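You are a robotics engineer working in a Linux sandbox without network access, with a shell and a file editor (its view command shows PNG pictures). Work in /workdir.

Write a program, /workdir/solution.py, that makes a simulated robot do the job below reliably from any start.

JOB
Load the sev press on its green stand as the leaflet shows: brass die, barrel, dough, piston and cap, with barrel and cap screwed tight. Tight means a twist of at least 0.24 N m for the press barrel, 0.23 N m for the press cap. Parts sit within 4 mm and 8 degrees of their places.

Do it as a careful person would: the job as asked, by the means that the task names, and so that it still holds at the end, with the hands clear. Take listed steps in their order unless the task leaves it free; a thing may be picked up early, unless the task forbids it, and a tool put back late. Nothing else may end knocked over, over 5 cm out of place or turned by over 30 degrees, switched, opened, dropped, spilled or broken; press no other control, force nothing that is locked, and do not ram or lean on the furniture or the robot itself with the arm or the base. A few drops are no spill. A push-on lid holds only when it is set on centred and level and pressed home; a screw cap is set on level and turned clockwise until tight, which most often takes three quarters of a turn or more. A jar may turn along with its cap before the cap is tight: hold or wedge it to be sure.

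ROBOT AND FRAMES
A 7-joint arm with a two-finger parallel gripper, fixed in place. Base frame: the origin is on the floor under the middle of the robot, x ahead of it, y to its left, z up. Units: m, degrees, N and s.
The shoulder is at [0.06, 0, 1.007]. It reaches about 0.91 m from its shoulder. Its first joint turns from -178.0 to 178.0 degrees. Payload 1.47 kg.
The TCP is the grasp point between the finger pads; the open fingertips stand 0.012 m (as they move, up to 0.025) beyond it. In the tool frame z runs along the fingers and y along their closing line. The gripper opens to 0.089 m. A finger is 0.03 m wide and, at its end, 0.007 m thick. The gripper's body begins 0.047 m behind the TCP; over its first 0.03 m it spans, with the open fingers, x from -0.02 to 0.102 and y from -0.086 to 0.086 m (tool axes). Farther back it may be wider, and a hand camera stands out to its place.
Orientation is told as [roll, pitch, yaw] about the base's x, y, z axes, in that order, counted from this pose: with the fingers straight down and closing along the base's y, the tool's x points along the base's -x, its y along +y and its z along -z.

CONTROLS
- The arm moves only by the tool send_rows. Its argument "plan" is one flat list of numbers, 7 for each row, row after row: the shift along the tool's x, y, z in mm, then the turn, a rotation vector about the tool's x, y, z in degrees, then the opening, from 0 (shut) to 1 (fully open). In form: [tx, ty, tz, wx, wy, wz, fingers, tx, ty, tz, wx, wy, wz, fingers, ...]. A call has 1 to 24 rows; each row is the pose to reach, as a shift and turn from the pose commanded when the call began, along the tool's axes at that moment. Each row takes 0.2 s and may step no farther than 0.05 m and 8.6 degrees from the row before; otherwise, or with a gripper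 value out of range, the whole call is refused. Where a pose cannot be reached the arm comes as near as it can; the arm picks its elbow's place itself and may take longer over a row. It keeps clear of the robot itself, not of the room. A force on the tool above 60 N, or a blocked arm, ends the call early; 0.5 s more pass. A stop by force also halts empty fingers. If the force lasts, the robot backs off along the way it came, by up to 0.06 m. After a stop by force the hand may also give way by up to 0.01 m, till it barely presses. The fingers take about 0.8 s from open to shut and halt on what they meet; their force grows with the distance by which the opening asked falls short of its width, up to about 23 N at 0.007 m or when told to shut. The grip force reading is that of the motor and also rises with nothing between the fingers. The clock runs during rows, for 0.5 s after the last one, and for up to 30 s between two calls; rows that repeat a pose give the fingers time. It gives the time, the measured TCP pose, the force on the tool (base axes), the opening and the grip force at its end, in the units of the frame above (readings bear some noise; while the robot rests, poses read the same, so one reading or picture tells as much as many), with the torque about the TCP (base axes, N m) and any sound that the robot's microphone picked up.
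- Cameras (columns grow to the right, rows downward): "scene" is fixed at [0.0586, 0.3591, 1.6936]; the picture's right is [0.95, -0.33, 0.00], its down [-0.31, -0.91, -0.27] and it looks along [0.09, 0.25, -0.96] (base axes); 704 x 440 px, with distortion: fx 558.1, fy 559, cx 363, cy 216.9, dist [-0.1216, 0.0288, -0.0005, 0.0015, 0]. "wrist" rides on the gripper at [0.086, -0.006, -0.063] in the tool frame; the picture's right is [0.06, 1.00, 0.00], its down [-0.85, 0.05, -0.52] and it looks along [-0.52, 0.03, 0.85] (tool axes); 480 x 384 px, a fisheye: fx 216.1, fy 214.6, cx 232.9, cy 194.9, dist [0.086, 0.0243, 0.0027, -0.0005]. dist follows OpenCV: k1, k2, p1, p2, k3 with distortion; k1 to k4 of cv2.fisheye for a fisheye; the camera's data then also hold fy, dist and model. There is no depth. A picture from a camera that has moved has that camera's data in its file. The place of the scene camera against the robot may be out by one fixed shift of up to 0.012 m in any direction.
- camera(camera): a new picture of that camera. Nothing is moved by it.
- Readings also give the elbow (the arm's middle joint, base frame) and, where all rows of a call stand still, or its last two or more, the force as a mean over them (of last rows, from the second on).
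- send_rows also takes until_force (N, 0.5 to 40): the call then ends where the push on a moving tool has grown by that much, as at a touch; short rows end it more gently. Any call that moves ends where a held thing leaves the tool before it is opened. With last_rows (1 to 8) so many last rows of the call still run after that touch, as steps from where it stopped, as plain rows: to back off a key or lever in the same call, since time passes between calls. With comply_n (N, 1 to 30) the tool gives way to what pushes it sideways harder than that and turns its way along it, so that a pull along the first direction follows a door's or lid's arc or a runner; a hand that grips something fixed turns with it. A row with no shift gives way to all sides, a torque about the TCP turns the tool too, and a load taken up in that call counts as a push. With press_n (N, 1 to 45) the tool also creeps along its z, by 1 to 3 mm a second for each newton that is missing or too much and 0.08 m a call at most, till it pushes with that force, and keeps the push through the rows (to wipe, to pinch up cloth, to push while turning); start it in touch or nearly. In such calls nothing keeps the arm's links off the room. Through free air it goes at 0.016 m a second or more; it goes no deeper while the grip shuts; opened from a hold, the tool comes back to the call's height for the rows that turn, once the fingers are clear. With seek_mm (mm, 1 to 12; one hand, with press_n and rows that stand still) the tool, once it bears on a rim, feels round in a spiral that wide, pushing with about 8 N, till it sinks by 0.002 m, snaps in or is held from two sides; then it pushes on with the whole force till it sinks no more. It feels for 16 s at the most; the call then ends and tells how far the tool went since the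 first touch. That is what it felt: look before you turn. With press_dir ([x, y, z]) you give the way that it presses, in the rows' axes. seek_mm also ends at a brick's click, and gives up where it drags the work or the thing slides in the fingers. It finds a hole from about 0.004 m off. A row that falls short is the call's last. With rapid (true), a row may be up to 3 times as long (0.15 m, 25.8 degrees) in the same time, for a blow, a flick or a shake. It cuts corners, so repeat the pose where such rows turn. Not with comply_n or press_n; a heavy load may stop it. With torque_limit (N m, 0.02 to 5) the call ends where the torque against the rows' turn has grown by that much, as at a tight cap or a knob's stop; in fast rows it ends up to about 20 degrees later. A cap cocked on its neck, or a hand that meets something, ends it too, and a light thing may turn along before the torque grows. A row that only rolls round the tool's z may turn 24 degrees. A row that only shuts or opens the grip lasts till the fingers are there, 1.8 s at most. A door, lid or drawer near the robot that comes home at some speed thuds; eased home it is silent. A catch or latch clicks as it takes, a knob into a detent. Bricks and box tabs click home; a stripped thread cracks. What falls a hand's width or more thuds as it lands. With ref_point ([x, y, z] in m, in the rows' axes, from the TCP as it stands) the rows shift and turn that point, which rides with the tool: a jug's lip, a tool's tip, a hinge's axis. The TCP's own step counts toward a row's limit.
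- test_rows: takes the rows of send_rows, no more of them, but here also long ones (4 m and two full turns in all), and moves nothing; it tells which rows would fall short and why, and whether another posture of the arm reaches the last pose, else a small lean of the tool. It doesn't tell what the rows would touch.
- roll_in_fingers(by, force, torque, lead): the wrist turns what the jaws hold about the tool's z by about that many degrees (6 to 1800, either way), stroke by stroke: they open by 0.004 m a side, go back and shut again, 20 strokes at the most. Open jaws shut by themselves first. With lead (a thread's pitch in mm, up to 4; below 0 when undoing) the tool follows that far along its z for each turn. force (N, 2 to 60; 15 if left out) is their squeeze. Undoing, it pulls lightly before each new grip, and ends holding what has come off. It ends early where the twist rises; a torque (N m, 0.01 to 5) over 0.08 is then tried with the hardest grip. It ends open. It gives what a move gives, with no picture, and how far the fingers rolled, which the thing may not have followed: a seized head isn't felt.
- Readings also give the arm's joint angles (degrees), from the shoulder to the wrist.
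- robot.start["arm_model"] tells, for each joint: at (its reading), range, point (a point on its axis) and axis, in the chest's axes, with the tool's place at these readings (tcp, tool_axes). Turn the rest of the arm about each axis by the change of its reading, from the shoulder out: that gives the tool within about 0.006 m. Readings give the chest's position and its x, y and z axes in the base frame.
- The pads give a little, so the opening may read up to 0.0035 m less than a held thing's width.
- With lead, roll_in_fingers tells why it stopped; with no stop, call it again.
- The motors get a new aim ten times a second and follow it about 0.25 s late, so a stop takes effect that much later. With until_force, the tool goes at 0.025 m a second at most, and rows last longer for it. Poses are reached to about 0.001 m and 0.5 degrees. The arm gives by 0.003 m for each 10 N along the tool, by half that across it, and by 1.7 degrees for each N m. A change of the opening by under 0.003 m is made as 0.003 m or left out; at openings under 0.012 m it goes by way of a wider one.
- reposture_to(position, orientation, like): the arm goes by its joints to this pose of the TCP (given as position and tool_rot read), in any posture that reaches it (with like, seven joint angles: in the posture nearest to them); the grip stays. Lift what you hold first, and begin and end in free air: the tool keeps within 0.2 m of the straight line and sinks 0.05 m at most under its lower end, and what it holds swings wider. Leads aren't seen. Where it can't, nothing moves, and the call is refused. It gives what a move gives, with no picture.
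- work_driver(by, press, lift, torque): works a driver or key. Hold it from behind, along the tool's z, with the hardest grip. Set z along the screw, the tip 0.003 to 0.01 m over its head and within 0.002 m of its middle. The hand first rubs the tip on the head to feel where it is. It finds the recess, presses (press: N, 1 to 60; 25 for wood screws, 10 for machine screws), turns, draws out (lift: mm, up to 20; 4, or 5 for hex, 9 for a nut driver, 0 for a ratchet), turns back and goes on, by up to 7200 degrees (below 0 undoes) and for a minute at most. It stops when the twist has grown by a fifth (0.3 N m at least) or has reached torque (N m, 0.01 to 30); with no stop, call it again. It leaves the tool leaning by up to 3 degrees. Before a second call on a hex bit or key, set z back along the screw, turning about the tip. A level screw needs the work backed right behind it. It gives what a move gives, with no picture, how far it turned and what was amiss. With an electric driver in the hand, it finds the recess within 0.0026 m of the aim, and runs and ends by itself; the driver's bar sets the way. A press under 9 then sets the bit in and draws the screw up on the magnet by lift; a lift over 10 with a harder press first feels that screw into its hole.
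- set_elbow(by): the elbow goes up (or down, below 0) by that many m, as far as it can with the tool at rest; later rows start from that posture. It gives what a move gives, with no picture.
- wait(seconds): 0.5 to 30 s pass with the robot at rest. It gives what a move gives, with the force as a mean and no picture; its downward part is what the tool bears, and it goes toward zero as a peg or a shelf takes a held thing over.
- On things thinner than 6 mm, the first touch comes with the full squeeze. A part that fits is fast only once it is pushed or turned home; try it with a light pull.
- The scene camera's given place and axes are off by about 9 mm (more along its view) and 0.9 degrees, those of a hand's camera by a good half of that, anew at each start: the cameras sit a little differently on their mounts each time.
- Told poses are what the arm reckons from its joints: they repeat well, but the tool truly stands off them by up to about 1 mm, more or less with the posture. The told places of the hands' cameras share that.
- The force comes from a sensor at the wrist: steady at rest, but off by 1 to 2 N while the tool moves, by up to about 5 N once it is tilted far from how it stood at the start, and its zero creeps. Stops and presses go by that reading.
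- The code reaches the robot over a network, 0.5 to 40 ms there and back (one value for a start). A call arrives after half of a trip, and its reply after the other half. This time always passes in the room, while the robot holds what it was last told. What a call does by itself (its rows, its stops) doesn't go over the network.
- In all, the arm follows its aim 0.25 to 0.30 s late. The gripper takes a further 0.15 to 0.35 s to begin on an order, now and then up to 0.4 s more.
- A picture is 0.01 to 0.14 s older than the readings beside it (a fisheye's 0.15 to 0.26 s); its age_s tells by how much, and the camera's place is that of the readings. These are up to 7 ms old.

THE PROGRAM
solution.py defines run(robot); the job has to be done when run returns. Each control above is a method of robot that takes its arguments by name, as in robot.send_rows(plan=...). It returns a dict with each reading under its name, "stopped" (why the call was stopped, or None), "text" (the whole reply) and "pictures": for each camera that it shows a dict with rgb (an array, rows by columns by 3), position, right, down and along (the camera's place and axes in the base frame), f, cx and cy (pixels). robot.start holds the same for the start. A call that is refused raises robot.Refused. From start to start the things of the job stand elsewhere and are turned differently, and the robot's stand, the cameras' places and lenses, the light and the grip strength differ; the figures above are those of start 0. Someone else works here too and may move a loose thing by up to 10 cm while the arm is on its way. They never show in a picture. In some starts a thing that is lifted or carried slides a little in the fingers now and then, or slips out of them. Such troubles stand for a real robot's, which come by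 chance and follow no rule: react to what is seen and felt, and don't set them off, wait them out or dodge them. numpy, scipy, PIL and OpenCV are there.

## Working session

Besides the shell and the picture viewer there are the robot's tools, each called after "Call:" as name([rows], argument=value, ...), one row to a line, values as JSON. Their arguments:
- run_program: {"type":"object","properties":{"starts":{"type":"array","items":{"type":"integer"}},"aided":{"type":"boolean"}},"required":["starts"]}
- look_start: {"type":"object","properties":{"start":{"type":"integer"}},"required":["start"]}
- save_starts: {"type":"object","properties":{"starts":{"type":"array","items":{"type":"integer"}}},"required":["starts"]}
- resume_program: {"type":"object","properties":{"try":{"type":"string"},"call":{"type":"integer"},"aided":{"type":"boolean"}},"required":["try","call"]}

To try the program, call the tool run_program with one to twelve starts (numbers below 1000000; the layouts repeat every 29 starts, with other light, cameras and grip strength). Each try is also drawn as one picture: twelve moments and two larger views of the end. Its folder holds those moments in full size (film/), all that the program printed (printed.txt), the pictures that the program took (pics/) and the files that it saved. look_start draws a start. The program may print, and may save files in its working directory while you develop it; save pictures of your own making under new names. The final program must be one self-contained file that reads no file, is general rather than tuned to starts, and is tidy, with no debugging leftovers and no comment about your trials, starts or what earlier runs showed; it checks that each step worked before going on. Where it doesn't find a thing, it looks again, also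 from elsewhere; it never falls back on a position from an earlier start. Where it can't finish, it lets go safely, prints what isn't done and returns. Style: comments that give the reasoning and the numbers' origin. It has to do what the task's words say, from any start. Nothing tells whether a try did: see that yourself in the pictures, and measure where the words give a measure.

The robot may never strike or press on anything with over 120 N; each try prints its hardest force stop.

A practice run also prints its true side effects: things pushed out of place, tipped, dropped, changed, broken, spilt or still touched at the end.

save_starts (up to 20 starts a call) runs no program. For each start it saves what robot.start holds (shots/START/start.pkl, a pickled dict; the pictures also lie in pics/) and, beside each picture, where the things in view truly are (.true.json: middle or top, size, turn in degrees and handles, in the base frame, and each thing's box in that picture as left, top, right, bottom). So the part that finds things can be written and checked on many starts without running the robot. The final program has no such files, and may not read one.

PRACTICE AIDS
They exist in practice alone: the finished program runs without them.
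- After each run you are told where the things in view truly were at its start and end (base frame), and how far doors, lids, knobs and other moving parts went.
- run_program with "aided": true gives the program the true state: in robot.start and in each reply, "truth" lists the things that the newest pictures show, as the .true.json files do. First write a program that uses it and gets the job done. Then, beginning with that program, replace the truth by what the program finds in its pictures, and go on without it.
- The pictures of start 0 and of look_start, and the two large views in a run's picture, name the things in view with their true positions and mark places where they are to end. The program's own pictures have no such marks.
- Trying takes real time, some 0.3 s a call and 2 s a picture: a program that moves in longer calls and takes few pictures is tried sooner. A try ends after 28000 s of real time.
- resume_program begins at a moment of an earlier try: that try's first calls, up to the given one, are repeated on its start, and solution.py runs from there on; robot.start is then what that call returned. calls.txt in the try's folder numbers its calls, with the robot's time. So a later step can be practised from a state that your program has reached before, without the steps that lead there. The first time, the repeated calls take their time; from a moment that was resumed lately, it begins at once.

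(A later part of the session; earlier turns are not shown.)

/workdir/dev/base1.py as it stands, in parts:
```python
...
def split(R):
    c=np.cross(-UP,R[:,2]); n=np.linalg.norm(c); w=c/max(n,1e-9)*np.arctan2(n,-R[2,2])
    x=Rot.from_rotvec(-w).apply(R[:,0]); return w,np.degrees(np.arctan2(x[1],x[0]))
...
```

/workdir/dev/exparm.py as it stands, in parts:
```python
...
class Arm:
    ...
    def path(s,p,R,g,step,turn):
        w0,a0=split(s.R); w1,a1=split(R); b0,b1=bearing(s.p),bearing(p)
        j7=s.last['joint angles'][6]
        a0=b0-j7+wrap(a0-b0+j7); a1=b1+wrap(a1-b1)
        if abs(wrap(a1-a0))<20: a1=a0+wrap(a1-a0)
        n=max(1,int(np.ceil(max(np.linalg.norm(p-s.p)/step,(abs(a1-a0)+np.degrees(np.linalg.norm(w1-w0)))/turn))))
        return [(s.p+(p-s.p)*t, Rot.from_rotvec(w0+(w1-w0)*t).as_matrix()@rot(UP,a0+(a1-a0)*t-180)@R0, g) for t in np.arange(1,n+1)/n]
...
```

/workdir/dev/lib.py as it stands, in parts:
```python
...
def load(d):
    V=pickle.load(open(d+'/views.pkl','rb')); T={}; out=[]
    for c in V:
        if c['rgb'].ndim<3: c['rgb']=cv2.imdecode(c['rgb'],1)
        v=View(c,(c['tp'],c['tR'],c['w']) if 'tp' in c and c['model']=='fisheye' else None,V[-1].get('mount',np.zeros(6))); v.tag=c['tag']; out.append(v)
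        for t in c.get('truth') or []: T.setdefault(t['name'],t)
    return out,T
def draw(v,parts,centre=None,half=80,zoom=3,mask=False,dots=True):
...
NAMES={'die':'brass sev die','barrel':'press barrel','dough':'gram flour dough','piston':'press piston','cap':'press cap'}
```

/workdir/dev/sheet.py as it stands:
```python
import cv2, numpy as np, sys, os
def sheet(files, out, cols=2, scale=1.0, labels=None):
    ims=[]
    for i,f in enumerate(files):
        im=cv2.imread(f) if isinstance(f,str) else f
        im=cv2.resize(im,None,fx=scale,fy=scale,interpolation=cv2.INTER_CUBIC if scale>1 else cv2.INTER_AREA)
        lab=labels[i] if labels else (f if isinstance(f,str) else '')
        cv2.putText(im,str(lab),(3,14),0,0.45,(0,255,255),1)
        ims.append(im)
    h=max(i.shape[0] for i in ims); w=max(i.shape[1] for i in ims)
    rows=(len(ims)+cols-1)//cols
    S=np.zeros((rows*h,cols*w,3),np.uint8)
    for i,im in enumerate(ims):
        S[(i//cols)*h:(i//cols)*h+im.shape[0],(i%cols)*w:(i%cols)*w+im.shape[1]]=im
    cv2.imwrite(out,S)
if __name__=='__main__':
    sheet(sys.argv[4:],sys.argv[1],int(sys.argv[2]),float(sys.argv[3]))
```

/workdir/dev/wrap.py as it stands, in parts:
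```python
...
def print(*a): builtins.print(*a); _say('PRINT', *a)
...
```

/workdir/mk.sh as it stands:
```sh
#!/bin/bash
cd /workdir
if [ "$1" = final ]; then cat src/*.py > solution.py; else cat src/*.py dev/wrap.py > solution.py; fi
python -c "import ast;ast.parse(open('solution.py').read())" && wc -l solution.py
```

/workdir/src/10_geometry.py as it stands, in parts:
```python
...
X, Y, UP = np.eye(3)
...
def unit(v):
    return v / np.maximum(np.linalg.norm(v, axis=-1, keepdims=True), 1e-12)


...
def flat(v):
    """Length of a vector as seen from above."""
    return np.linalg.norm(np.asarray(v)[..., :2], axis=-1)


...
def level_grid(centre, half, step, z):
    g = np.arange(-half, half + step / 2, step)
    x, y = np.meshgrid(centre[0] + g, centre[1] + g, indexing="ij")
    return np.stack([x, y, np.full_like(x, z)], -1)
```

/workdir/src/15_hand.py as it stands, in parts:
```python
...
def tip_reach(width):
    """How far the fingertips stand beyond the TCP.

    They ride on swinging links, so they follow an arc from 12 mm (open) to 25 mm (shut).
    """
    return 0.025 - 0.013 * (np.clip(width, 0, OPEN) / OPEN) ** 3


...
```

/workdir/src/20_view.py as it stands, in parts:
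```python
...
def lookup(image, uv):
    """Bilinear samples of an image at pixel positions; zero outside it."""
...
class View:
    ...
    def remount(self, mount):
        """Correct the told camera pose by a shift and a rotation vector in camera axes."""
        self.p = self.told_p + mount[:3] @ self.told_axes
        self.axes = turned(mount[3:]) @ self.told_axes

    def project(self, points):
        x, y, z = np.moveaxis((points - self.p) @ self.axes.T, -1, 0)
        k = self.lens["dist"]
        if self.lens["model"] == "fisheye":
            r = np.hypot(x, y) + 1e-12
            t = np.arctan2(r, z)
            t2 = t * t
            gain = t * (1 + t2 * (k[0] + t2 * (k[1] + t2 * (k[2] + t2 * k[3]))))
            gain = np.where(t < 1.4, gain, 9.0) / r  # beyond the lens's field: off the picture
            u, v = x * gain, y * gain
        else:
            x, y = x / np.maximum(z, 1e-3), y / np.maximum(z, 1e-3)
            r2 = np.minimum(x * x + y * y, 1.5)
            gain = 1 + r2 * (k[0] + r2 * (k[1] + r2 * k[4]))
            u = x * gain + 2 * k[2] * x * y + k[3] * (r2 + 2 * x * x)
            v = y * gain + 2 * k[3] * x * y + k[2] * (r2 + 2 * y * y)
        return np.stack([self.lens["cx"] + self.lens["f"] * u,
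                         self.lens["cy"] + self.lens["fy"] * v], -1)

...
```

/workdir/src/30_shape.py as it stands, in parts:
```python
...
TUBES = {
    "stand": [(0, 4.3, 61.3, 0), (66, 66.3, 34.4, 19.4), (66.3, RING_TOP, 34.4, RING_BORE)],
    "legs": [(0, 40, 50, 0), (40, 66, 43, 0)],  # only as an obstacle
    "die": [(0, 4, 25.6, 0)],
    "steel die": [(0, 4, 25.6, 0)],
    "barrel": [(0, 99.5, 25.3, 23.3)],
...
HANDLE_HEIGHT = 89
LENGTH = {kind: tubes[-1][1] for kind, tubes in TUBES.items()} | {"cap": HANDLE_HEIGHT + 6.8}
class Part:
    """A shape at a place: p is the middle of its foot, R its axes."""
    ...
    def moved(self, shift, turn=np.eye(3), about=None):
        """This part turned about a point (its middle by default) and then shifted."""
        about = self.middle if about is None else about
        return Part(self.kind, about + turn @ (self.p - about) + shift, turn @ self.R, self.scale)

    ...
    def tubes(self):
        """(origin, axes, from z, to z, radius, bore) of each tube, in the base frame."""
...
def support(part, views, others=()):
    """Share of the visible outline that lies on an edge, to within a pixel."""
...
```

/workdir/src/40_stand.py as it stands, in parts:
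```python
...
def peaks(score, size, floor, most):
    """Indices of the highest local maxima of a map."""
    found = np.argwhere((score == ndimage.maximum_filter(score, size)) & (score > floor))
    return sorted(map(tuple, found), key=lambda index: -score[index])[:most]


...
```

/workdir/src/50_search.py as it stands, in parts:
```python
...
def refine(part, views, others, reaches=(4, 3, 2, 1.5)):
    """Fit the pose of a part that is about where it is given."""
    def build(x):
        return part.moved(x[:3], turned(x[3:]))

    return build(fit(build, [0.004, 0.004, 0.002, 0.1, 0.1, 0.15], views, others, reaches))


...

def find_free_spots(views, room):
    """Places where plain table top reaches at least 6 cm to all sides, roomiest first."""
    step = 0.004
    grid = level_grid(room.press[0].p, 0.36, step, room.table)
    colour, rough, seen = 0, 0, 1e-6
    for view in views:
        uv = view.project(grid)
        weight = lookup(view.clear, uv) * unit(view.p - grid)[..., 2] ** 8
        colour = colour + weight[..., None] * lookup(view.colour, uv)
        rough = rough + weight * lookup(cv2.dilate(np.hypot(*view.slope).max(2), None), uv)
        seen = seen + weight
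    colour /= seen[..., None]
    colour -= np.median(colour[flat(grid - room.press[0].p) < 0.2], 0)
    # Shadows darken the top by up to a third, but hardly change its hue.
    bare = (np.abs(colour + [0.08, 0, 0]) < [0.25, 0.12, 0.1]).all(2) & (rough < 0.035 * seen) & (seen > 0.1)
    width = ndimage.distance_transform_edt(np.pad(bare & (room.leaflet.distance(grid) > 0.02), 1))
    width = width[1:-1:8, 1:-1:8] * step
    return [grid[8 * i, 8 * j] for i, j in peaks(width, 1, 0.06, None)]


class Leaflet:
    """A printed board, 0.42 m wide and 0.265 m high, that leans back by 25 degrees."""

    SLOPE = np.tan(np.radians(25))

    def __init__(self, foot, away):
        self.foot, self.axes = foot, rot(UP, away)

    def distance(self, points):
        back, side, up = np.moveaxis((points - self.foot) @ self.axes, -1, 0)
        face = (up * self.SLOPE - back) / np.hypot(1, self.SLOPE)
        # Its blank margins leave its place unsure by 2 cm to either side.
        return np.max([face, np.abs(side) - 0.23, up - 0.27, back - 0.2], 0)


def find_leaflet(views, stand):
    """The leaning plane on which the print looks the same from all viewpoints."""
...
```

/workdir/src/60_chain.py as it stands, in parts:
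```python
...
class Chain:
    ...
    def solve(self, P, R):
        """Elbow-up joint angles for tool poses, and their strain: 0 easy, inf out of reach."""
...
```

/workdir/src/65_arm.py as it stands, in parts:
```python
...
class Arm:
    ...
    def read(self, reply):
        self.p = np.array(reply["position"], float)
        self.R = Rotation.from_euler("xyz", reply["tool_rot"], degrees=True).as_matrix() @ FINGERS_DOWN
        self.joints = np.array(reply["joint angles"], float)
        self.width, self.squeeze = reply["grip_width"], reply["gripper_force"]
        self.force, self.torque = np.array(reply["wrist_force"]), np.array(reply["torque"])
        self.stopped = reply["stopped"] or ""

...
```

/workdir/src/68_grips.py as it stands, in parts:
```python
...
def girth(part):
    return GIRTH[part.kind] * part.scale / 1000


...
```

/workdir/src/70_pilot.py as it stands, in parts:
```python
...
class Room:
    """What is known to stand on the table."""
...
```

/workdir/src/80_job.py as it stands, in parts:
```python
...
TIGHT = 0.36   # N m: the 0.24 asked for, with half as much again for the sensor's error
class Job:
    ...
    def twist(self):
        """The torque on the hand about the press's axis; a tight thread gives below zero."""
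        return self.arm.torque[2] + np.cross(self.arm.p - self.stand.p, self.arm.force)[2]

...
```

View /workdir/runs/017_start7/film.png

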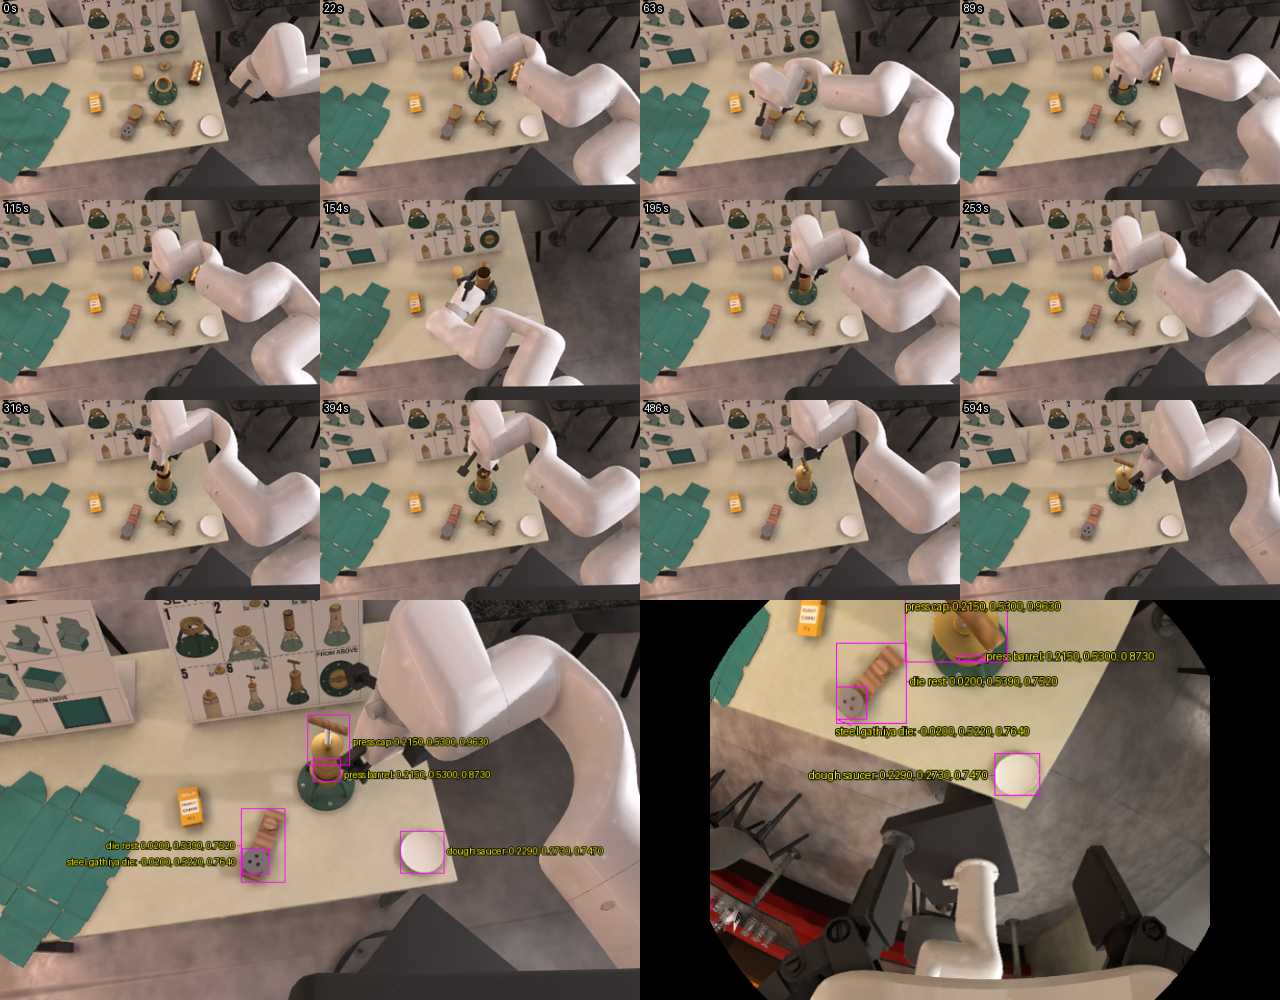

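```bash
cd /workdir && cat > dev/t12.py <<'E'
from lib import *
d=sys.argv[1]; V,T=load(d); raw=pickle.load(open(d+'/views.pkl','rb')); cal=pickle.load(open(d+'/cal.pkl','rb'))
kind=sys.argv[2]; ims=[]
for i in map(int,sys.argv[3].split(',')):
    t={t['name']:t for t in raw[i]['truth']}[NAMES[kind]]
    p=Part(kind,np.zeros(3),np.eye(3),cal[1]); p=p.moved(np.array(t['centre'])-p.middle)
    print(i,t)
    ims+= [draw(V[i],[p],half=60,zoom=2.5,dots=False),draw(V[i],[p],half=60,zoom=2.5)]
sheet(ims[::2]+ims[1::2],'pics/a.png',len(ims)//2,1.0)
E
python dev/t12.py runs/017_start7 dough 24,25,26,27,28
```

```text
24 {'name': 'gram flour dough', 'centre': [0.198, 0.664, 0.777], 'size': [0.045, 0.044, 0.069], 'yaw': -33.0, 'tilt': 0, 'foot_top_z': [0.743, 0.812]}
25 {'name': 'gram flour dough', 'centre': [0.198, 0.664, 0.777], 'size': [0.045, 0.044, 0.069], 'yaw': -33.0, 'tilt': 0, 'foot_top_z': [0.743, 0.812]}
26 {'name': 'gram flour dough', 'centre': [0.198, 0.664, 0.777], 'size': [0.045, 0.044, 0.069], 'yaw': -33.0, 'tilt': 0, 'foot_top_z': [0.743, 0.812]}
27 {'name': 'gram flour dough', 'centre': [0.198, 0.665, 0.812], 'size': [0.045, 0.044, 0.069], 'yaw': -30.0, 'tilt': 0, 'foot_top_z': [0.777, 0.846]}
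28 {'name': 'gram flour dough', 'centre': [0.214, 0.535, 0.987], 'size': [0.045, 0.044, 0.069], 'yaw': -30.0, 'tilt': 1, 'foot_top_z': [0.952, 1.022]}
```

View /workdir/pics/a.png

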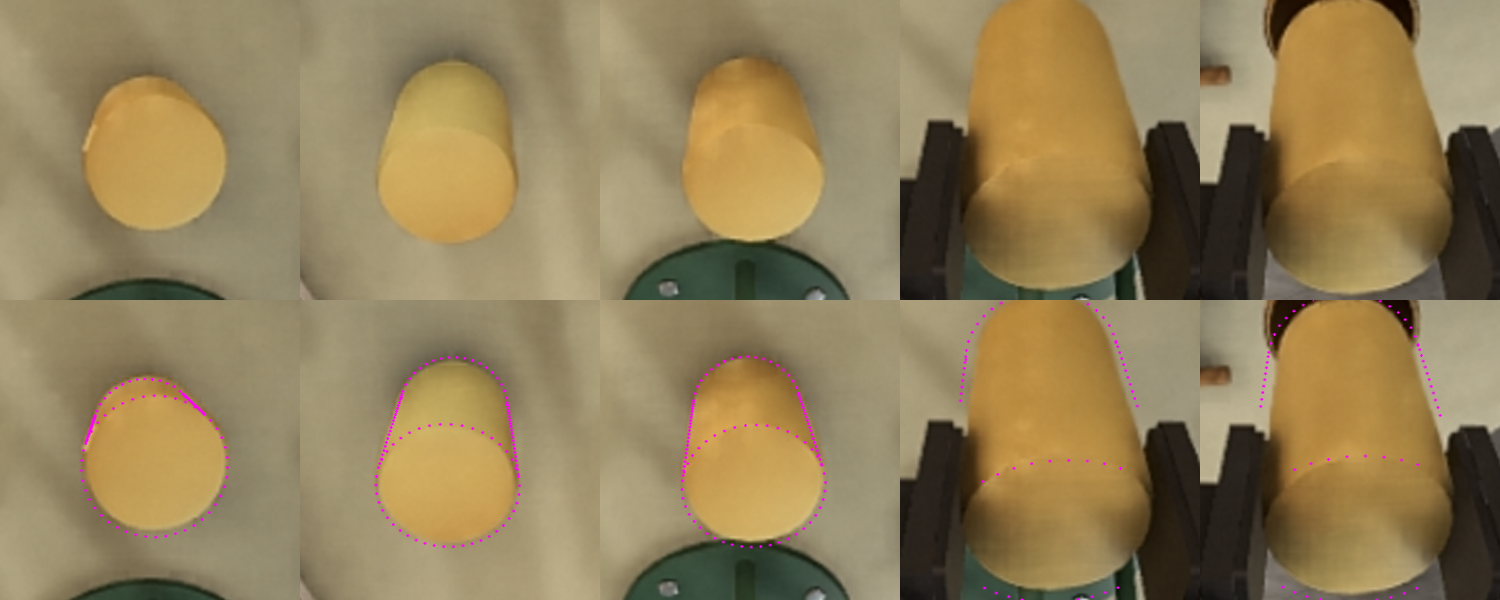

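```bash
cd /workdir && python - <<'E'
import re
def sub(f,a,b):
    s=open(f).read(); assert s.count(a)==1,(f,a,s.count(a)); open(f,'w').write(s.replace(a,b))
sub('src/20_view.py','''    def project(self, points):''','''    def flatten(self, share):
        """Have things appear pressed to a share of their width, as dough is by the fingers."""
        p, R, _ = self.hand
        press = R @ np.diag([1, share, 1]) @ R.T
        self.p, self.axes = p + np.linalg.solve(press, self.p - p), self.axes @ press

    def project(self, points):''')
E
cat > dev/sub.py <<'E'
def sub(f,a,b):
    import glob
    f=glob.glob('/workdir/src/%s*'%f)[0] if '/' not in f else f
    s=open(f).read(); assert s.count(a)==1,(f,a,s.count(a)); open(f,'w').write(s.replace(a,b))
E
cat > dev/t13.py <<'E'
from lib import *
d=sys.argv[1]; raw=pickle.load(open(d+'/views.pkl','rb')); cal=pickle.load(open(d+'/cal.pkl','rb'))
V,T=load(d)
def truth(i):
    t={t['name']:t for t in raw[i]['truth']}[NAMES['dough']]
    return Part('dough',np.array(t['centre'])-UP*0.033*cal[1],np.eye(3),cal[1])
for z0 in (0,1,2,3):
  for z1 in (62,63,64,65,66):
    row=[]
    for r in (20,20.5,21,21.5):
        TUBES['dough']=[(z0,z1,r,0)]
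        row.append(support(truth(24),V[24:27]))
    print(z0,z1,np.round(row,2))
TUBES['dough']=[(1,64,21.1,0)]
for k in (0.84,0.87,0.9,0.93,0.96,1):
    row=[]
    for i in (27,28):
        V[i].remount(cal[2]); V[i].flatten(k); p=refine(truth(i),[V[i]],[])
        row+=[support(p,[V[i]]),*(1000*(p.middle-truth(i).middle))]
    print(k,np.round(row,2))
E
python dev/t13.py runs/017_start7; cat dev/t11.py
```

```text
0 62 [0.26 0.45 0.63 0.65]
0 63 [0.36 0.5  0.63 0.62]
0 64 [0.38 0.48 0.59 0.53]
0 65 [0.35 0.4  0.5  0.54]
0 66 [0.24 0.34 0.51 0.55]
1 62 [0.27 0.46 0.64 0.66]
1 63 [0.37 0.51 0.63 0.62]
1 64 [0.39 0.49 0.6  0.55]
1 65 [0.36 0.41 0.51 0.55]
1 66 [0.25 0.35 0.51 0.55]
2 62 [0.26 0.46 0.64 0.67]
2 63 [0.36 0.52 0.63 0.64]
2 64 [0.38 0.5  0.6  0.56]
2 65 [0.35 0.41 0.52 0.56]
2 66 [0.24 0.36 0.51 0.57]
3 62 [0.25 0.47 0.65 0.67]
3 63 [0.34 0.52 0.65 0.64]
3 64 [0.36 0.5  0.61 0.55]
3 65 [0.33 0.42 0.52 0.55]
3 66 [0.22 0.36 0.53 0.56]
0.84 [ 0.6   0.35  1.2  -0.85  0.54  0.66  0.8  -0.38]
0.87 [ 0.77  0.65 -0.21 -1.84  0.76  1.06 -0.83 -1.63]
0.9 [ 0.83  0.84 -1.64 -3.08  0.76  1.02 -2.   -2.56]
0.93 [ 0.81  0.99 -2.94 -4.1   0.74  1.04 -2.84 -3.23]
0.96 [ 0.59  0.33 -2.91 -3.97  0.59  0.36 -2.93 -3.1 ]
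1 [ 0.51 -1.26 -1.82 -2.92  0.49 -0.94 -2.37 -2.39]
from lib import *
C=pickle.load(open('dev/cal.pkl','rb'))
class Rb: pass
for k in [int(a) for a in sys.argv[1:]]:
    V,T=load('runs/005_start%d'%k); p,s,m=C[k]; W=[V[i] for i in (1,2,3,4,6,7,9)]; st=Part('stand',p,np.eye(3),s)
    for v in V[1:]: v.remount(m)
    r=Rb(); r.start=pickle.load(open('shots/%d/start.pkl'%k,'rb')); j=Job(r); j.stand=st; room=j.room; room.press=[st]; room.table=p[2]; room.leaflet=find_leaflet(W[:3],st)
    j.take_stock(W,p); print(k,'r %.2f'%flat(p-SHOULDER),len(room.loose),'spots',len(room.spots))
    for kind in ('die','barrel','flip','dough','piston','cap'):
        q=room.loose[kind] if kind!='flip' else j.on_axis('barrel',73.5).upturned(); t=time.time()
        P,R,c,o=j.choose_grip(q); i=c.argmin(); S=j.settings(q.in_tool(P[i],R[i]))
        print('   %-6s cost %.2f place %.2f slant %.0f lean %.0f cam %.1f h %.0f open %.0f'%(kind,c[i],S[2].min(),angle(R[i][:,2],-q.axis),angle(R[i][:,2],-UP),R[i][:,0]@q.axis,(P[i]-q.p)@q.axis*1000,1000*(o-girth(q))),'%.1fs'%(time.time()-t))
        room.loose.pop(kind,None)
        if kind=='flip': room.press.append(j.on_axis('barrel',73.5))
```

```bash
cd /workdir && python - <<'E'
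import sys; sys.path.insert(0,'dev')
from sub import sub
sub('30','''    "dough": [(1, 64, 21.1, 0)],''','''    "dough": [(2.5, 63, 21.2, 0)],  # without its rounded edges''')
sub('30','''LENGTH = {kind: tubes[-1][1] for kind, tubes in TUBES.items()} | {"cap": HANDLE_HEIGHT + 6.8}''','''LENGTH = {kind: tubes[-1][1] for kind, tubes in TUBES.items()} | {"dough": 66, "cap": 95.8}''')
sub('80','''SEAT[kind] + {"dough": 66}.get(kind, LENGTH[kind])''','''SEAT[kind] + LENGTH[kind]''')
sub('80','''        pads = (tip_reach(arm.width) - 0.012) * UP
''','''        if held.kind == "dough":
            views[0].flatten(arm.width / girth(held))
        pads = (tip_reach(arm.width) - 0.012) * UP
''')
sub('80','''a tight thread gives below zero.''','''a thread's resistance is above zero.''')
sub('80','''            if abs(twists[-1] - zero) > TIGHT or (len(twists) > 5 and abs(twists[-1] - zero) < 0.1):''','''            if twists[-1] - zero > TIGHT or (len(twists) > 5 and twists[-1] - zero < 0.1):''')
sub('80','''return np.abs(np.array(twists) - self.twist()).max()''','''return max(twists) - self.twist()''')
sub('68','''0.3 * rank + lean / 100 + abs(R[2, 1])''','''0.3 * rank + lean / 60 + abs(R[2, 1])''')
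E
cat > dev/t14.py <<'E'
from lib import *
C=pickle.load(open('dev/cal.pkl','rb')); ims=[]
for k in (0,1,5,6,11,25):
    V,T=load('runs/005_start%d'%k); p,s,m=C[k]; views=[V[i] for i in (1,2,3,4,6,7,9)]
    for v in V[1:]: v.remount(m)
    step = 0.004
    grid = level_grid(p, 0.36, step, p[2])
    colour, rough, seen = 0, 0, 1e-6
    for view in views:
        uv = view.project(grid)
        weight = lookup(view.clear, uv) * unit(view.p - grid)[..., 2] ** 8
        colour = colour + weight[..., None] * lookup(view.colour, uv)
        rough = rough + weight * lookup(cv2.dilate(np.hypot(*view.slope).max(2), None), uv)
        seen = seen + weight
    colour /= seen[..., None]
    colour -= np.median(colour[flat(grid - p) < 0.2], 0)
    a=np.clip(128+200*colour,0,255).astype(np.uint8)
    ok=(np.abs(colour + [0.08, 0, 0]) < [0.25, 0.12, 0.1]).all(2)
    b=np.stack([ok,rough<0.035*seen,seen>0.1],-1).astype(np.uint8)*255
    ims+=[a,b]
sheet(ims[::2]+ims[1::2],'pics/a.png',6,1.4)
E
python dev/t14.py
```

```text
(no output)
```

View /workdir/pics/a.png

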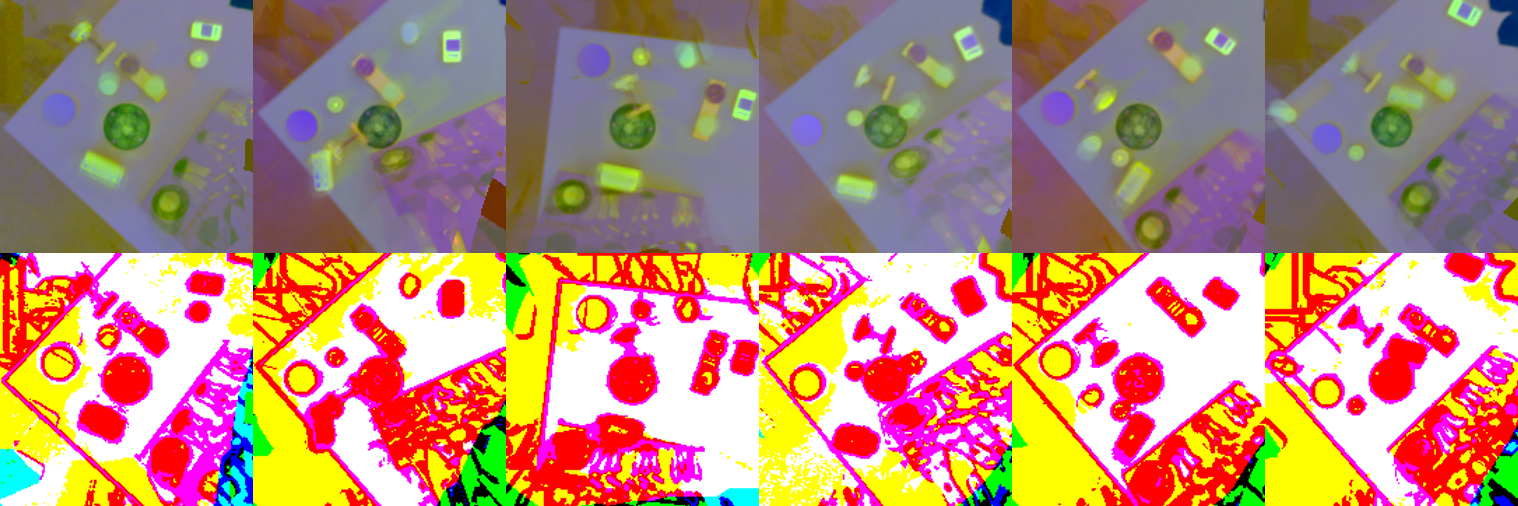

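```bash
cd /workdir && python - <<'E'
s=open('src/50_search.py').read()
a=s.index('def find_free_spots'); b=s.index('class Leaflet')
s=s[:a]+'''def find_free_spots(views, room):
    """Places where plain table top reaches at least 5.5 cm to all sides, roomiest first."""
    step, centre = 0.004, room.press[0].p
    grid = level_grid(centre, 0.32, step, room.table)
    rough, seen = 0, 1e-6
    for view in views:
        uv = view.project(grid)
        weight = lookup(view.clear, uv) * unit(view.p - grid)[..., 2] ** 8
        rough = rough + weight * lookup(cv2.dilate(np.hypot(*view.slope).max(2), None), uv)
        seen = seen + weight
    plain = (rough < 0.03 * seen) & (seen > 0.1) & (room.leaflet.distance(grid) > 0.02)
    width = ndimage.distance_transform_edt(np.pad(plain, 1))[1:-1, 1:-1] * step
    # The floor is plain too, but the table's edge parts it from the patches by the stand.
    patches = ndimage.label(width > 0.02)[0]
    width *= np.isin(patches, patches[flat(grid - centre) < 0.17])
    return [grid[5 * i, 5 * j] for i, j in peaks(width[::5, ::5], 1, 0.055, None)]


'''+s[b:]
open('src/50_search.py','w').write(s)
E
cat > dev/t14.py <<'E'
from lib import *
C=pickle.load(open('dev/cal.pkl','rb')); ims=[]
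for k in C:
    V,T=load('runs/005_start%d'%k); p,s,m=C[k]; views=[V[i] for i in (1,2,3,4,6,7,9)]
    for v in V[1:]: v.remount(m)
    room=Room(); st=Part('stand',p,np.eye(3),s); room.press=[st]; room.table=p[2]; room.leaflet=find_leaflet(views[:3],st)
    S=find_free_spots(views,room)
    im=lookup(views[1].rgb,views[1].project(level_grid(p,0.36,0.003,p[2]))).astype(np.uint8)[...,::-1].copy()
    for q in S: cv2.circle(im,(int((q[1]-p[1]+.36)/.003),int((q[0]-p[0]+.36)/.003)),2,(0,0,255),-1)
    ims.append(im)
sheet(ims,'pics/a.png',6,1.0)
E
python dev/t14.py; ./mk.sh
```

```text
1562 solution.py
```

View /workdir/pics/a.png

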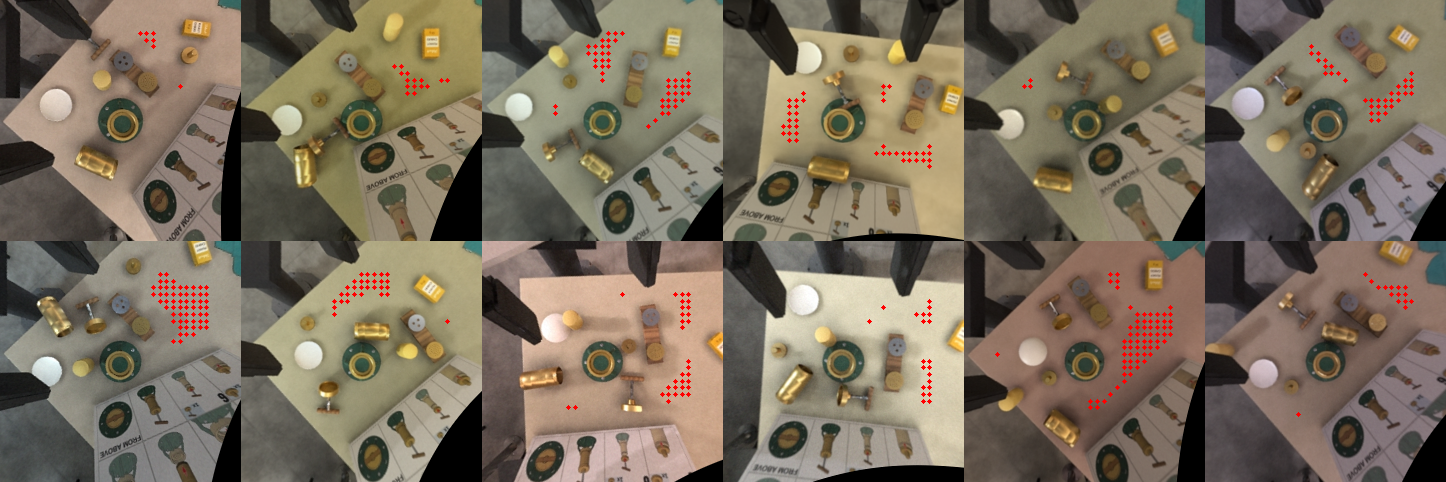

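Call:
run_program(starts=[0,1,2,3,4,5], aided=true)

```text
start 0: the program ran to its end; ended at 659 s after 403 calls; force stops 0; side effects: none; picture: runs/018_start0/film.png
truly, at the start (base frame, m): brass sev die middle [0.12, 0.636, 0.767], turned 32.0 degrees; gram flour dough middle [0.119, 0.51, 0.781], turned -71.0 degrees; press piston middle [0.039, 0.764, 0.762], turned 93.0 degrees; press barrel middle [0.344, 0.493, 0.773], turned -114.0 degrees; press cap middle [-0.007, 0.47, 0.755], turned 137.0 degrees; steel gathiya die middle [0.061, 0.568, 0.767], turned 47.0 degrees; die rest middle [0.092, 0.602, 0.755], turned -43.0 degrees; dough saucer middle [0.185, 0.371, 0.749], turned 72.0 degrees
truly, at the end (base frame, m): press barrel middle [0.231, 0.561, 0.879], turned 108.0 degrees; press cap middle [0.231, 0.561, 0.972], turned 104.0 degrees; dough saucer middle [0.185, 0.371, 0.749], turned 72.0 degrees; steel gathiya die middle [0.061, 0.568, 0.767], turned 47.0 degrees; die rest middle [0.092, 0.602, 0.755], turned -43.0 degrees
truly, parts that move: teal mailer right inner wall turns from 90 (shut) to 0 (open) degrees: 0 at the start, 0 to 0 on the way, 0 at the end; teal mailer right wall top turns from 90 (shut) to 0 (open) degrees: 0 at the start, 0 to 0 on the way, 0 at the end; teal mailer right front ear turns from 90 (shut) to 0 (open) degrees: -0 at the start, -0 to -0 on the way, -0 at the end; teal mailer right outer wall turns from 90 (shut) to 0 (open) degrees: -0 at the start, -0 to -0 on the way, -0 at the end; teal mailer right back ear turns from 90 (shut) to 0 (open) degrees: 0 at the start, 0 to 0 on the way, 0 at the end; teal mailer front wall turns from 90 (shut) to 0 (open) degrees: 0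 at the start, 0 to 0 on the way, 0 at the end; teal mailer right lid wing turns from 90 (shut) to 0 (open) degrees: 0 at the start, 0 to 0 on the way, 0 at the end
die: done
barrel: done
dough: it slipped out of the fingers
dough: done
piston: done
cap: done

start 1: the program ran to its end; ended at 447 s after 279 calls; force stops 0; side effects: sev cap is still touched; picture: runs/018_start1/film.png
truly, at the start (base frame, m): brass sev die middle [0.337, 0.567, 0.769], turned -140.0 degrees; gram flour dough middle [0.175, 0.622, 0.78], turned 167.0 degrees; press piston middle [0.37, 0.411, 0.762], turned -169.0 degrees; press barrel middle [0.552, 0.378, 0.773], turned 6.0 degrees; press cap middle [0.476, 0.444, 0.768], turned -142.0 degrees; steel gathiya die middle [0.267, 0.499, 0.769], turned 44.0 degrees; die rest middle [0.3, 0.532, 0.756], turned -46.0 degrees; dough saucer middle [0.43, 0.317, 0.75], turned 74.0 degrees; peanut chikki bar middle [0.206, 0.74, 0.755], turned -89.0 degrees
truly, at the end (base frame, m): press barrel middle [0.432, 0.536, 0.872], turned -105.0 degrees; press cap middle [0.431, 0.537, 0.995], turned -142.0 degrees; leaflet middle [0.516, 0.74, 0.879], turned -66.0 degrees; die rest middle [0.3, 0.532, 0.756], turned -46.0 degrees; steel gathiya die middle [0.267, 0.499, 0.769], turned 44.0 degrees; dough saucer middle [0.43, 0.317, 0.75], turned 74.0 degrees; peanut chikki bar middle [0.206, 0.74, 0.755], turned -89.0 degrees
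truly, parts that move: teal mailer right lid wing turns from 90 (shut) to 0 (open) degrees: 0 at the start, 0 to 0 on the way, 0 at the end; teal mailer right inner wall turns from 90 (shut) to 0 (open) degrees: 0 at the start, 0 to 0 on the way, 0 at the end; teal mailer right back ear turns from 90 (shut) to 0 (open) degrees: 0 at the start, 0 to 0 on the way, 0 at the end; teal mailer right wall top turns from 90 (shut) to 0 (open) degrees: 0 at the start, 0 to 0 on the way, 0 at the end; teal mailer right outer wall turns from 90 (shut) to 0 (open) degrees: -0 at the start, -0 to -0 on the way, -0 at the end; teal mailer right front ear turns from 90 (shut) to 0 (open) degrees: -0 at the start, -0 to -0 on the way, -0 at the end
die: done
barrel: done
dough: done
piston: done
cap: no clear way was found
cap: no clear way was found
cap: no clear way was found
cap: no clear way was found
cap: no clear way was found
cap: no clear way was found
cap: no clear way was found
cap: no clear way was found
Stopped at the cap: it could not be put in. Not done: cap.

start 2: the program ran to its end; ended at 653 s after 397 calls; force stops 0; side effects: none; picture: runs/018_start2/film.png
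truly, at the start (base frame, m): brass sev die middle [0.328, 0.593, 0.775], turned 170.0 degrees; gram flour dough middle [0.227, 0.385, 0.783], turned 159.0 degrees; press piston middle [0.289, 0.407, 0.767], turned 65.0 degrees; press barrel middle [0.53, 0.486, 0.777], turned 51.0 degrees; press cap middle [0.474, 0.387, 0.77], turned -155.0 degrees; dough saucer middle [0.363, 0.257, 0.757], turned 20.0 degrees
truly, at the end (base frame, m): press barrel middle [0.404, 0.504, 0.867], turned 97.0 degrees; press cap middle [0.404, 0.504, 0.947], turned 150.0 degrees; dough saucer middle [0.363, 0.257, 0.757], turned 20.0 degrees; steel gathiya die middle [0.238, 0.609, 0.775], turned -10.0 degrees; die rest middle [0.282, 0.601, 0.763], turned -100.0 degrees
truly, parts that move: teal mailer right inner wall turns from 90 (shut) to 0 (open) degrees: 0 at the start, 0 to 0 on the way, 0 at the end; teal mailer right wall top turns from 90 (shut) to 0 (open) degrees: 0 at the start, 0 to 0 on the way, 0 at the end; teal mailer right lid wing turns from 90 (shut) to 0 (open) degrees: 0 at the start, 0 to 0 on the way, 0 at the end; teal mailer right back ear turns from 90 (shut) to 0 (open) degrees: 0 at the start, 0 to 0 on the way, 0 at the end; teal mailer right outer wall turns from 90 (shut) to 0 (open) degrees: -0 at the start, -0 to -0 on the way, -0 at the end
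die: done
barrel: done
dough: done
piston: done
cap: done

start 3: the program ran to its end; ended at 587 s after 327 calls; force stops 0; side effects: sev dough broken; picture: runs/018_start3/film.png
truly, at the start (base frame, m): brass sev die middle [0.276, 0.459, 0.777], turned -127.0 degrees; gram flour dough middle [0.446, 0.471, 0.787], turned -103.0 degrees; press piston middle [0.466, 0.298, 0.769], turned 96.0 degrees; press barrel middle [0.532, 0.413, 0.78], turned -94.0 degrees; press cap middle [0.384, 0.544, 0.773], turned 32.0 degrees; steel gathiya die middle [0.197, 0.417, 0.777], turned 25.0 degrees; die rest middle [0.236, 0.435, 0.765], turned -65.0 degrees; peanut chikki bar middle [0.14, 0.708, 0.763], turned 8.0 degrees; teal mailer right inner wall middle [0.014, 0.658, 0.755], turned to 0.0 degrees (shut 90.0, open 0.0)
truly, at the end (base frame, m): press cap middle [0.376, 0.425, 0.968], turned -85.0 degrees; steel gathiya die middle [0.197, 0.417, 0.777], turned 25.0 degrees; die rest middle [0.236, 0.435, 0.765], turned -65.0 degrees; dough saucer middle [0.362, 0.172, 0.758], turned 55.0 degrees
truly, parts that move: teal mailer right inner wall turns from 90 (shut) to 0 (open) degrees: 0 at the start, 0 to 0 on the way, 0 at the end; teal mailer right wall top turns from 90 (shut) to 0 (open) degrees: 0 at the start, 0 to 0 on the way, 0 at the end; teal mailer right outer wall turns from 90 (shut) to 0 (open) degrees: -0 at the start, -0 to -0 on the way, -0 at the end; teal mailer right back ear turns from 90 (shut) to 0 (open) degrees: 0 at the start, 0 to 0 on the way, 0 at the end; teal mailer right front ear turns from 90 (shut) to 0 (open) degrees: -0 at the start, -0 to -0 on the way, -0 at the end; teal mailer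 right lid wing turns from 90 (shut) to 0 (open) degrees: 0 at the start, 0 to 0 on the way, 0 at the end
die: done
barrel: done
dough: done
piston: done
cap: done

start 4: the program ran to its end; ended at 9 s after 78 calls; force stops 0; side effects: none; picture: runs/018_start4/film.png
truly, at the start (base frame, m): brass sev die middle [0.74, 0.128, 0.77], turned -157.0 degrees; gram flour dough middle [0.394, -0.087, 0.78], turned 76.0 degrees; press piston middle [0.492, 0.052, 0.762], turned 77.0 degrees; press barrel middle [0.596, -0.113, 0.773], turned -120.0 degrees; press cap middle [0.709, -0.018, 0.765], turned 124.0 degrees; dough saucer middle [0.494, -0.092, 0.75], turned 6.0 degrees
truly, at the end (base frame, m): brass sev die middle [0.74, 0.128, 0.77], turned -157.0 degrees; gram flour dough middle [0.394, -0.087, 0.78], turned 76.0 degrees; press piston middle [0.492, 0.052, 0.762], turned 77.0 degrees; press barrel middle [0.596, -0.113, 0.773], turned -120.0 degrees; press cap middle [0.709, -0.018, 0.765], turned 124.0 degrees; dough saucer middle [0.494, -0.092, 0.75], turned 6.0 degrees
Stopped at the die: no clear way was found. Not done: die, barrel, dough, piston, cap.

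start 5: the program ran to its end; ended at 11 s after 78 calls; force stops 0; side effects: none; picture: runs/018_start5/film.png
truly, at the start (base frame, m): brass sev die middle [0.571, 0.237, 0.762], turned -38.0 degrees; gram flour dough middle [0.386, 0.187, 0.777], turned 81.0 degrees; press piston middle [0.378, 0.056, 0.758], turned 108.0 degrees; press barrel middle [0.711, -0.005, 0.769], turned -11.0 degrees; press cap middle [0.492, 0.028, 0.764], turned 116.0 degrees; dough saucer middle [0.389, -0.078, 0.746], turned -10.0 degrees
truly, at the end (base frame, m): brass sev die middle [0.571, 0.237, 0.762], turned -38.0 degrees; gram flour dough middle [0.386, 0.187, 0.777], turned 81.0 degrees; press piston middle [0.378, 0.056, 0.758], turned 108.0 degrees; press barrel middle [0.711, -0.005, 0.769], turned -11.0 degrees; press cap middle [0.492, 0.028, 0.764], turned 116.0 degrees; dough saucer middle [0.389, -0.078, 0.746], turned -10.0 degrees
Stopped at the die: no clear way was found. Not done: die, barrel, dough, piston, cap.
```

```bash
cd /workdir; for k in 4 5; do cut -c1-200 runs/018_start$k/log.txt | cut -c9- | uniq -c | head -8; done; python - <<'E'
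import pickle,glob
for k in range(29):
    try: s=pickle.load(open('shots/%d/start.pkl'%k,'rb'))
    except Exception: continue
    print(k,s['position'],s['tool_rot'][2],[round(a) for a in s['joint angles']])
print(s['arm_model']['range'])
E
for k in 0 1 2 3; do echo == $k; grep -h "dough\|set_in" runs/018_start$k/log.txt | grep -v take_stock | cut -c1-200; done
```

```text
      5    test row 22, 23, 24 (row 22: joint 7 at its end (1 is at the shoulder); short by 0.003 m and 112.0 degrees; another posture of the arm reaches th
      1    test row 21, 22, 23, 24 (row 21: joint 7 at its end (1 is at the shoulder); short by 0.003 m and 112.0 degrees; another posture of the arm reache
      5    test row 22, 23, 24 (row 22: the arm would meet the robot's body; short by 0.003 m and 107.0 degrees; another posture of the arm reaches the last
      1    test row 21, 22, 23, 24 (row 21: the arm would meet the robot's body; short by 0.003 m and 107.0 degrees; another posture of the arm reaches the 
      5    test row 22, 23, 24 (row 22: joint 7 at its end (1 is at the shoulder); short by 0.003 m and 115.0 degrees; another posture of the arm reaches th
      1    test row 21, 22, 23, 24 (row 21: joint 7 at its end (1 is at the shoulder); short by 0.003 m and 116.0 degrees; another posture of the arm reache
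      5    test row 22, 23, 24 (row 22: the arm would meet the robot's body; short by 0.003 m and 103.0 degrees; another posture of the arm reaches the last
      1    test row 21, 22, 23, 24 (row 21: the arm would meet the robot's body; short by 0.002 m and 104.0 degrees; another posture of the arm reaches the 
      5    test row 22, 23, 24 (row 22: the arm would meet the robot's body; short by 0.002 m and 96.0 degrees; another posture of the arm reaches the last 
      1    test row 21, 22, 23, 24 (row 21: the arm would meet the robot's body; short by 0.002 m and 96.0 degrees; another posture of the arm reaches the l
      5    test row 22, 23, 24 (row 22: the arm would meet the robot's body; short by 0.002 m and 92.0 degrees; another posture of the arm reaches the last 
      1    test row 21, 22, 23, 24 (row 21: the arm would meet the robot's body; short by 0.002 m and 92.0 degrees; another posture of the arm reaches the l
      5    test row 22, 23, 24 (row 22: the arm would meet the robot's body; short by 0.002 m and 100.0 degrees; another posture of the arm reaches the last
      1    test row 21, 22, 23, 24 (row 21: the arm would meet the robot's body; short by 0.002 m and 100.0 degrees; another posture of the arm reaches the 
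      5    test row 22, 23, 24 (row 22: the arm would meet the robot's body; short by 0.001 m and 87.0 degrees; another posture of the arm reaches the last 
      1    test row 21, 22, 23, 24 (row 21: the arm would meet the robot's body; short by 0.002 m and 88.0 degrees; another posture of the arm reaches the l
0 [-0.123, 0.4492, 1.055] 0.0 [112, 1, 1, 101, 0, 78, -68]
1 [0.1756, 0.4303, 1.0682] 0.0 [74, -7, 1, 108, 0, 79, -105]
2 [0.5105, 0.0435, 1.0279] 0.0 [94, -30, -73, 111, -29, 80, -151]
3 [0.1714, 0.4915, 1.1254] 0.0 [77, 7, 0, 83, 0, 90, -103]
4 [0.3814, -0.2622, 1.0773] 0.0 [-36, -12, -2, 112, 0, 80, 141]
5 [0.4091, -0.1691, 1.1185] 0.1 [-36, -17, 8, 109, 2, 88, 152]
6 [0.4024, 0.0891, 1.0787] 0.2 [71, -35, -41, 121, -22, 87, -144]
7 [0.2866, 0.2741, 1.0391] 0.0 [50, -24, 1, 128, 0, 76, -130]
8 [0.1392, 0.4842, 1.0341] 0.2 [80, 2, 1, 103, 0, 74, -99]
9 [0.3978, 0.2368, 1.0514] 0.1 [46, -13, -10, 117, -2, 76, -143]
10 [0.0812, 0.4082, 1.1173] 0.0 [86, -13, 1, 106, 0, 87, -93]
11 [0.454, 0.0896, 1.0246] 0.0 [55, -18, -37, 122, -12, 73, -157]
12 [0.1402, 0.4575, 1.0648] 0.0 [79, -3, 1, 104, 0, 79, -100]
13 [0.313, 0.4042, 1.0448] 0.0 [57, 0, 0, 105, 0, 76, -122]
14 [0.4058, -0.1463, 1.0559] 0.0 [-102, -46, 54, 120, 36, 91, 123]
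15 [0.5336, -0.0198, 1.0393] 0.0 [-108, -52, 72, 102, 49, 96, 141]
17 [0.4742, -0.0994, 1.0383] 0.0 [-49, -12, 32, 116, 7, 74, 161]
18 [0.3578, 0.3593, 1.1052] -0.1 [50, -2, 0, 96, 0, 86, -130]
19 [0.4199, 0.3298, 1.0332] 0.0 [41, 2, 2, 104, 0, 74, -138]
20 [0.4521, -0.0963, 1.0412] -0.1 [-42, -16, 24, 120, 7, 75, 160]
21 [0.4262, 0.3216, 1.0586] 0.0 [39, 2, 2, 100, 0, 78, -139]
22 [-0.0814, 0.4557, 1.1081] 0.0 [106, 0, 1, 93, 0, 86, -73]
23 [0.2729, 0.4242, 1.027] 0.0 [61, -1, 2, 108, 0, 73, -117]
24 [0.3597, 0.1218, 1.1054] 0.2 [64, -35, -28, 121, -16, 90, -140]
25 [0.1298, 0.4412, 1.1048] -0.1 [81, -6, 0, 101, 0, 85, -99]
26 [0.2746, 0.4552, 1.1081] 0.0 [64, 6, 1, 87, 0, 87, -115]
27 [0.2521, 0.3598, 1.0835] 0.0 [61, -14, 1, 112, 0, 82, -118]
28 [-0.1357, 0.3943, 1.0622] 0.0 [118, -8, -1, 110, 0, 78, -63]
[[-175.0, 175.0], [-116.0, 118.0], [-175.0, 175.0], [-3.0, 181.0], [-175.0, 175.0], [-95.0, 178.0], [-175.0, 175.0]]
== 0
 55   85     set_in {'foot': 83.781, 'sunk': 0, 'offset': [0.0, 0.0, 0.0]}
106  166     set_in {'foot': 76.042, 'sunk': 2, 'offset': [0.0, 0.0, 0.0]}
175  258     set_in {'foot': 82.907, 'sunk': 0, 'offset': [0.002, 0.0, 0.0]}
237  378 locate dough [0.12  0.511 0.779] tilt 1 err [ 1.4  0.9 -1.7] true tilt 0 sup 0.83 v36 
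255  408 sight_held True dough [0.121 0.513 0.813] tilt 0 err [0.4 0.1 2.1] true tilt 0 w 0.0407 2.6 v38 sup 0.68 x [ 2.2 -0.   1.3  1.  -0. ] 
258  412 sight_held True dough [0.233 0.561 0.989] tilt 1 err [0.6 0.3 0. ] true tilt 1 w 0.0407 2.6 v39 sup 0.79 x [ 0.4 -0.1  2.4 -0.7  0.3] 
261  414 sight_held False dough [0.231 0.56  0.991] tilt 0 err [ 0.4 -0.5 -0.7] true tilt 0 w 0.0407 2.8 v40 sup 0.75 x [ 0.3 -0.  -0.3 -0.2  0.1] 
266  425 PRINT dough: it slipped out of the fingers
276  443 probe ('dough', 140.5, 139.5) 
276  443 PRINT dough: done
308  488     set_in {'foot': 141.966, 'sunk': 0, 'offset': [0.0, 0.0, 0.0]}
348  552     set_in {'foot': 169.275, 'sunk': 0, 'offset': [0.0, 0.0, 0.0]}
== 1
 55   84     set_in {'foot': 81.832, 'sunk': 0, 'offset': [0.0, 0.0, 0.0]}
 93  148     set_in {'foot': 78.643, 'sunk': 0, 'offset': [0.0, 0.0, 0.0]}
165  260 locate dough [0.175 0.622 0.781] tilt 0 err [0.3 0.5 0.6] true tilt 0 sup 0.86 v25 
185  290 sight_held False dough [0.176 0.622 0.816] tilt 1 err [-0.3 -1.3  0.9] true tilt 0 w 0.0371 4.1 v27 sup 0.79 x [-1.9  0.   0.2  1.9  0. ] 
189  296 sight_held False dough [0.433 0.535 0.981] tilt 0 err [-0.2 -0.6  1.3] true tilt 1 w 0.0371 4.0 v28 sup 0.82 x [-1.4  0.1 -0.1  2.4  0. ] 
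196  313     set_in {'foot': 123.825, 'sunk': 0, 'offset': [0.0, 0.0, 0.0]}
208  335 probe ('dough', 138.1, 139.5) 
208  335 PRINT dough: done
245  389     set_in {'foot': 159.783, 'sunk': 0, 'offset': [0.0, 0.0, 0.0]}
== 2
 60   88     set_in {'foot': 86.692, 'sunk': 0, 'offset': [0.0, 0.0, 0.0]}
103  156     set_in {'foot': 79.142, 'sunk': 0, 'offset': [0.0, 0.0, 0.0]}
160  271 locate dough [0.228 0.385 0.786] tilt 1 err [ 1.  -0.2  2.5] true tilt 0 sup 0.77 v29 
178  301 sight_held False dough [0.229 0.385 0.821] tilt 1 err [0.5 0.1 2.7] true tilt 0 w 0.0348 4.0 v31 sup 0.77 x [-1.3 -0.1  1.4  0.   0.1] 
181  306 sight_held False dough [0.404 0.504 0.97 ] tilt 0 err [ 0.2 -0.1  2.7] true tilt 1 w 0.0348 4.6 v32 sup 0.74 x [-2.8 -0.1  1.6  2.7  0.2] 
187  320     set_in {'foot': 124.426, 'sunk': 0, 'offset': [0.0, 0.0, 0.0]}
197  338 probe ('dough', 138.1, 139.5) 
197  338 PRINT dough: done
278  439     set_in {'foot': 153.185, 'sunk': 0, 'offset': [-0.001, -0.001, 0.0]}
337  529     set_in {'foot': 166.553, 'sunk': 0, 'offset': [0.002, 0.0, 0.0]}
== 3
 55   86     set_in {'foot': 84.461, 'sunk': 0, 'offset': [0.0, 0.0, 0.0]}
 95  150     set_in {'foot': 83.951, 'sunk': 0, 'offset': [0.0, 0.0, 0.0]}
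154  272 locate dough [0.446 0.471 0.787] tilt 0 err [-0.3  0.2 -0.4] true tilt 0 sup 0.82 v25 
178  310 sight_held True dough [0.449 0.471 0.82 ] tilt 0 err [ 1.3  0.5 -2. ] true tilt 0 w 0.0353 3.4 v27 sup 0.86 x [-4.5  0.1  1.2  1.3  0.1] 
181  314 sight_held False dough [0.376 0.425 0.987] tilt 0 err [ 1.5  0.2 -1.6] true tilt 0 w 0.0353 3.4 v28 sup 0.86 x [ 0.4  0.1 -0.5  0.6  1.4] 
188  330     set_in {'foot': 126.092, 'sunk': 0, 'offset': [0.0, 0.0, 0.0]}
201  351 probe ('dough', 140.3, 139.5) 
201  351 PRINT dough: done
228  397     set_in {'foot': 144.239, 'sunk': 0, 'offset': [0.0, 0.0, 0.0]}
267  463     set_in {'foot': 170.628, 'sunk': 0, 'offset': [0.0, 0.0, 0.0]}
```

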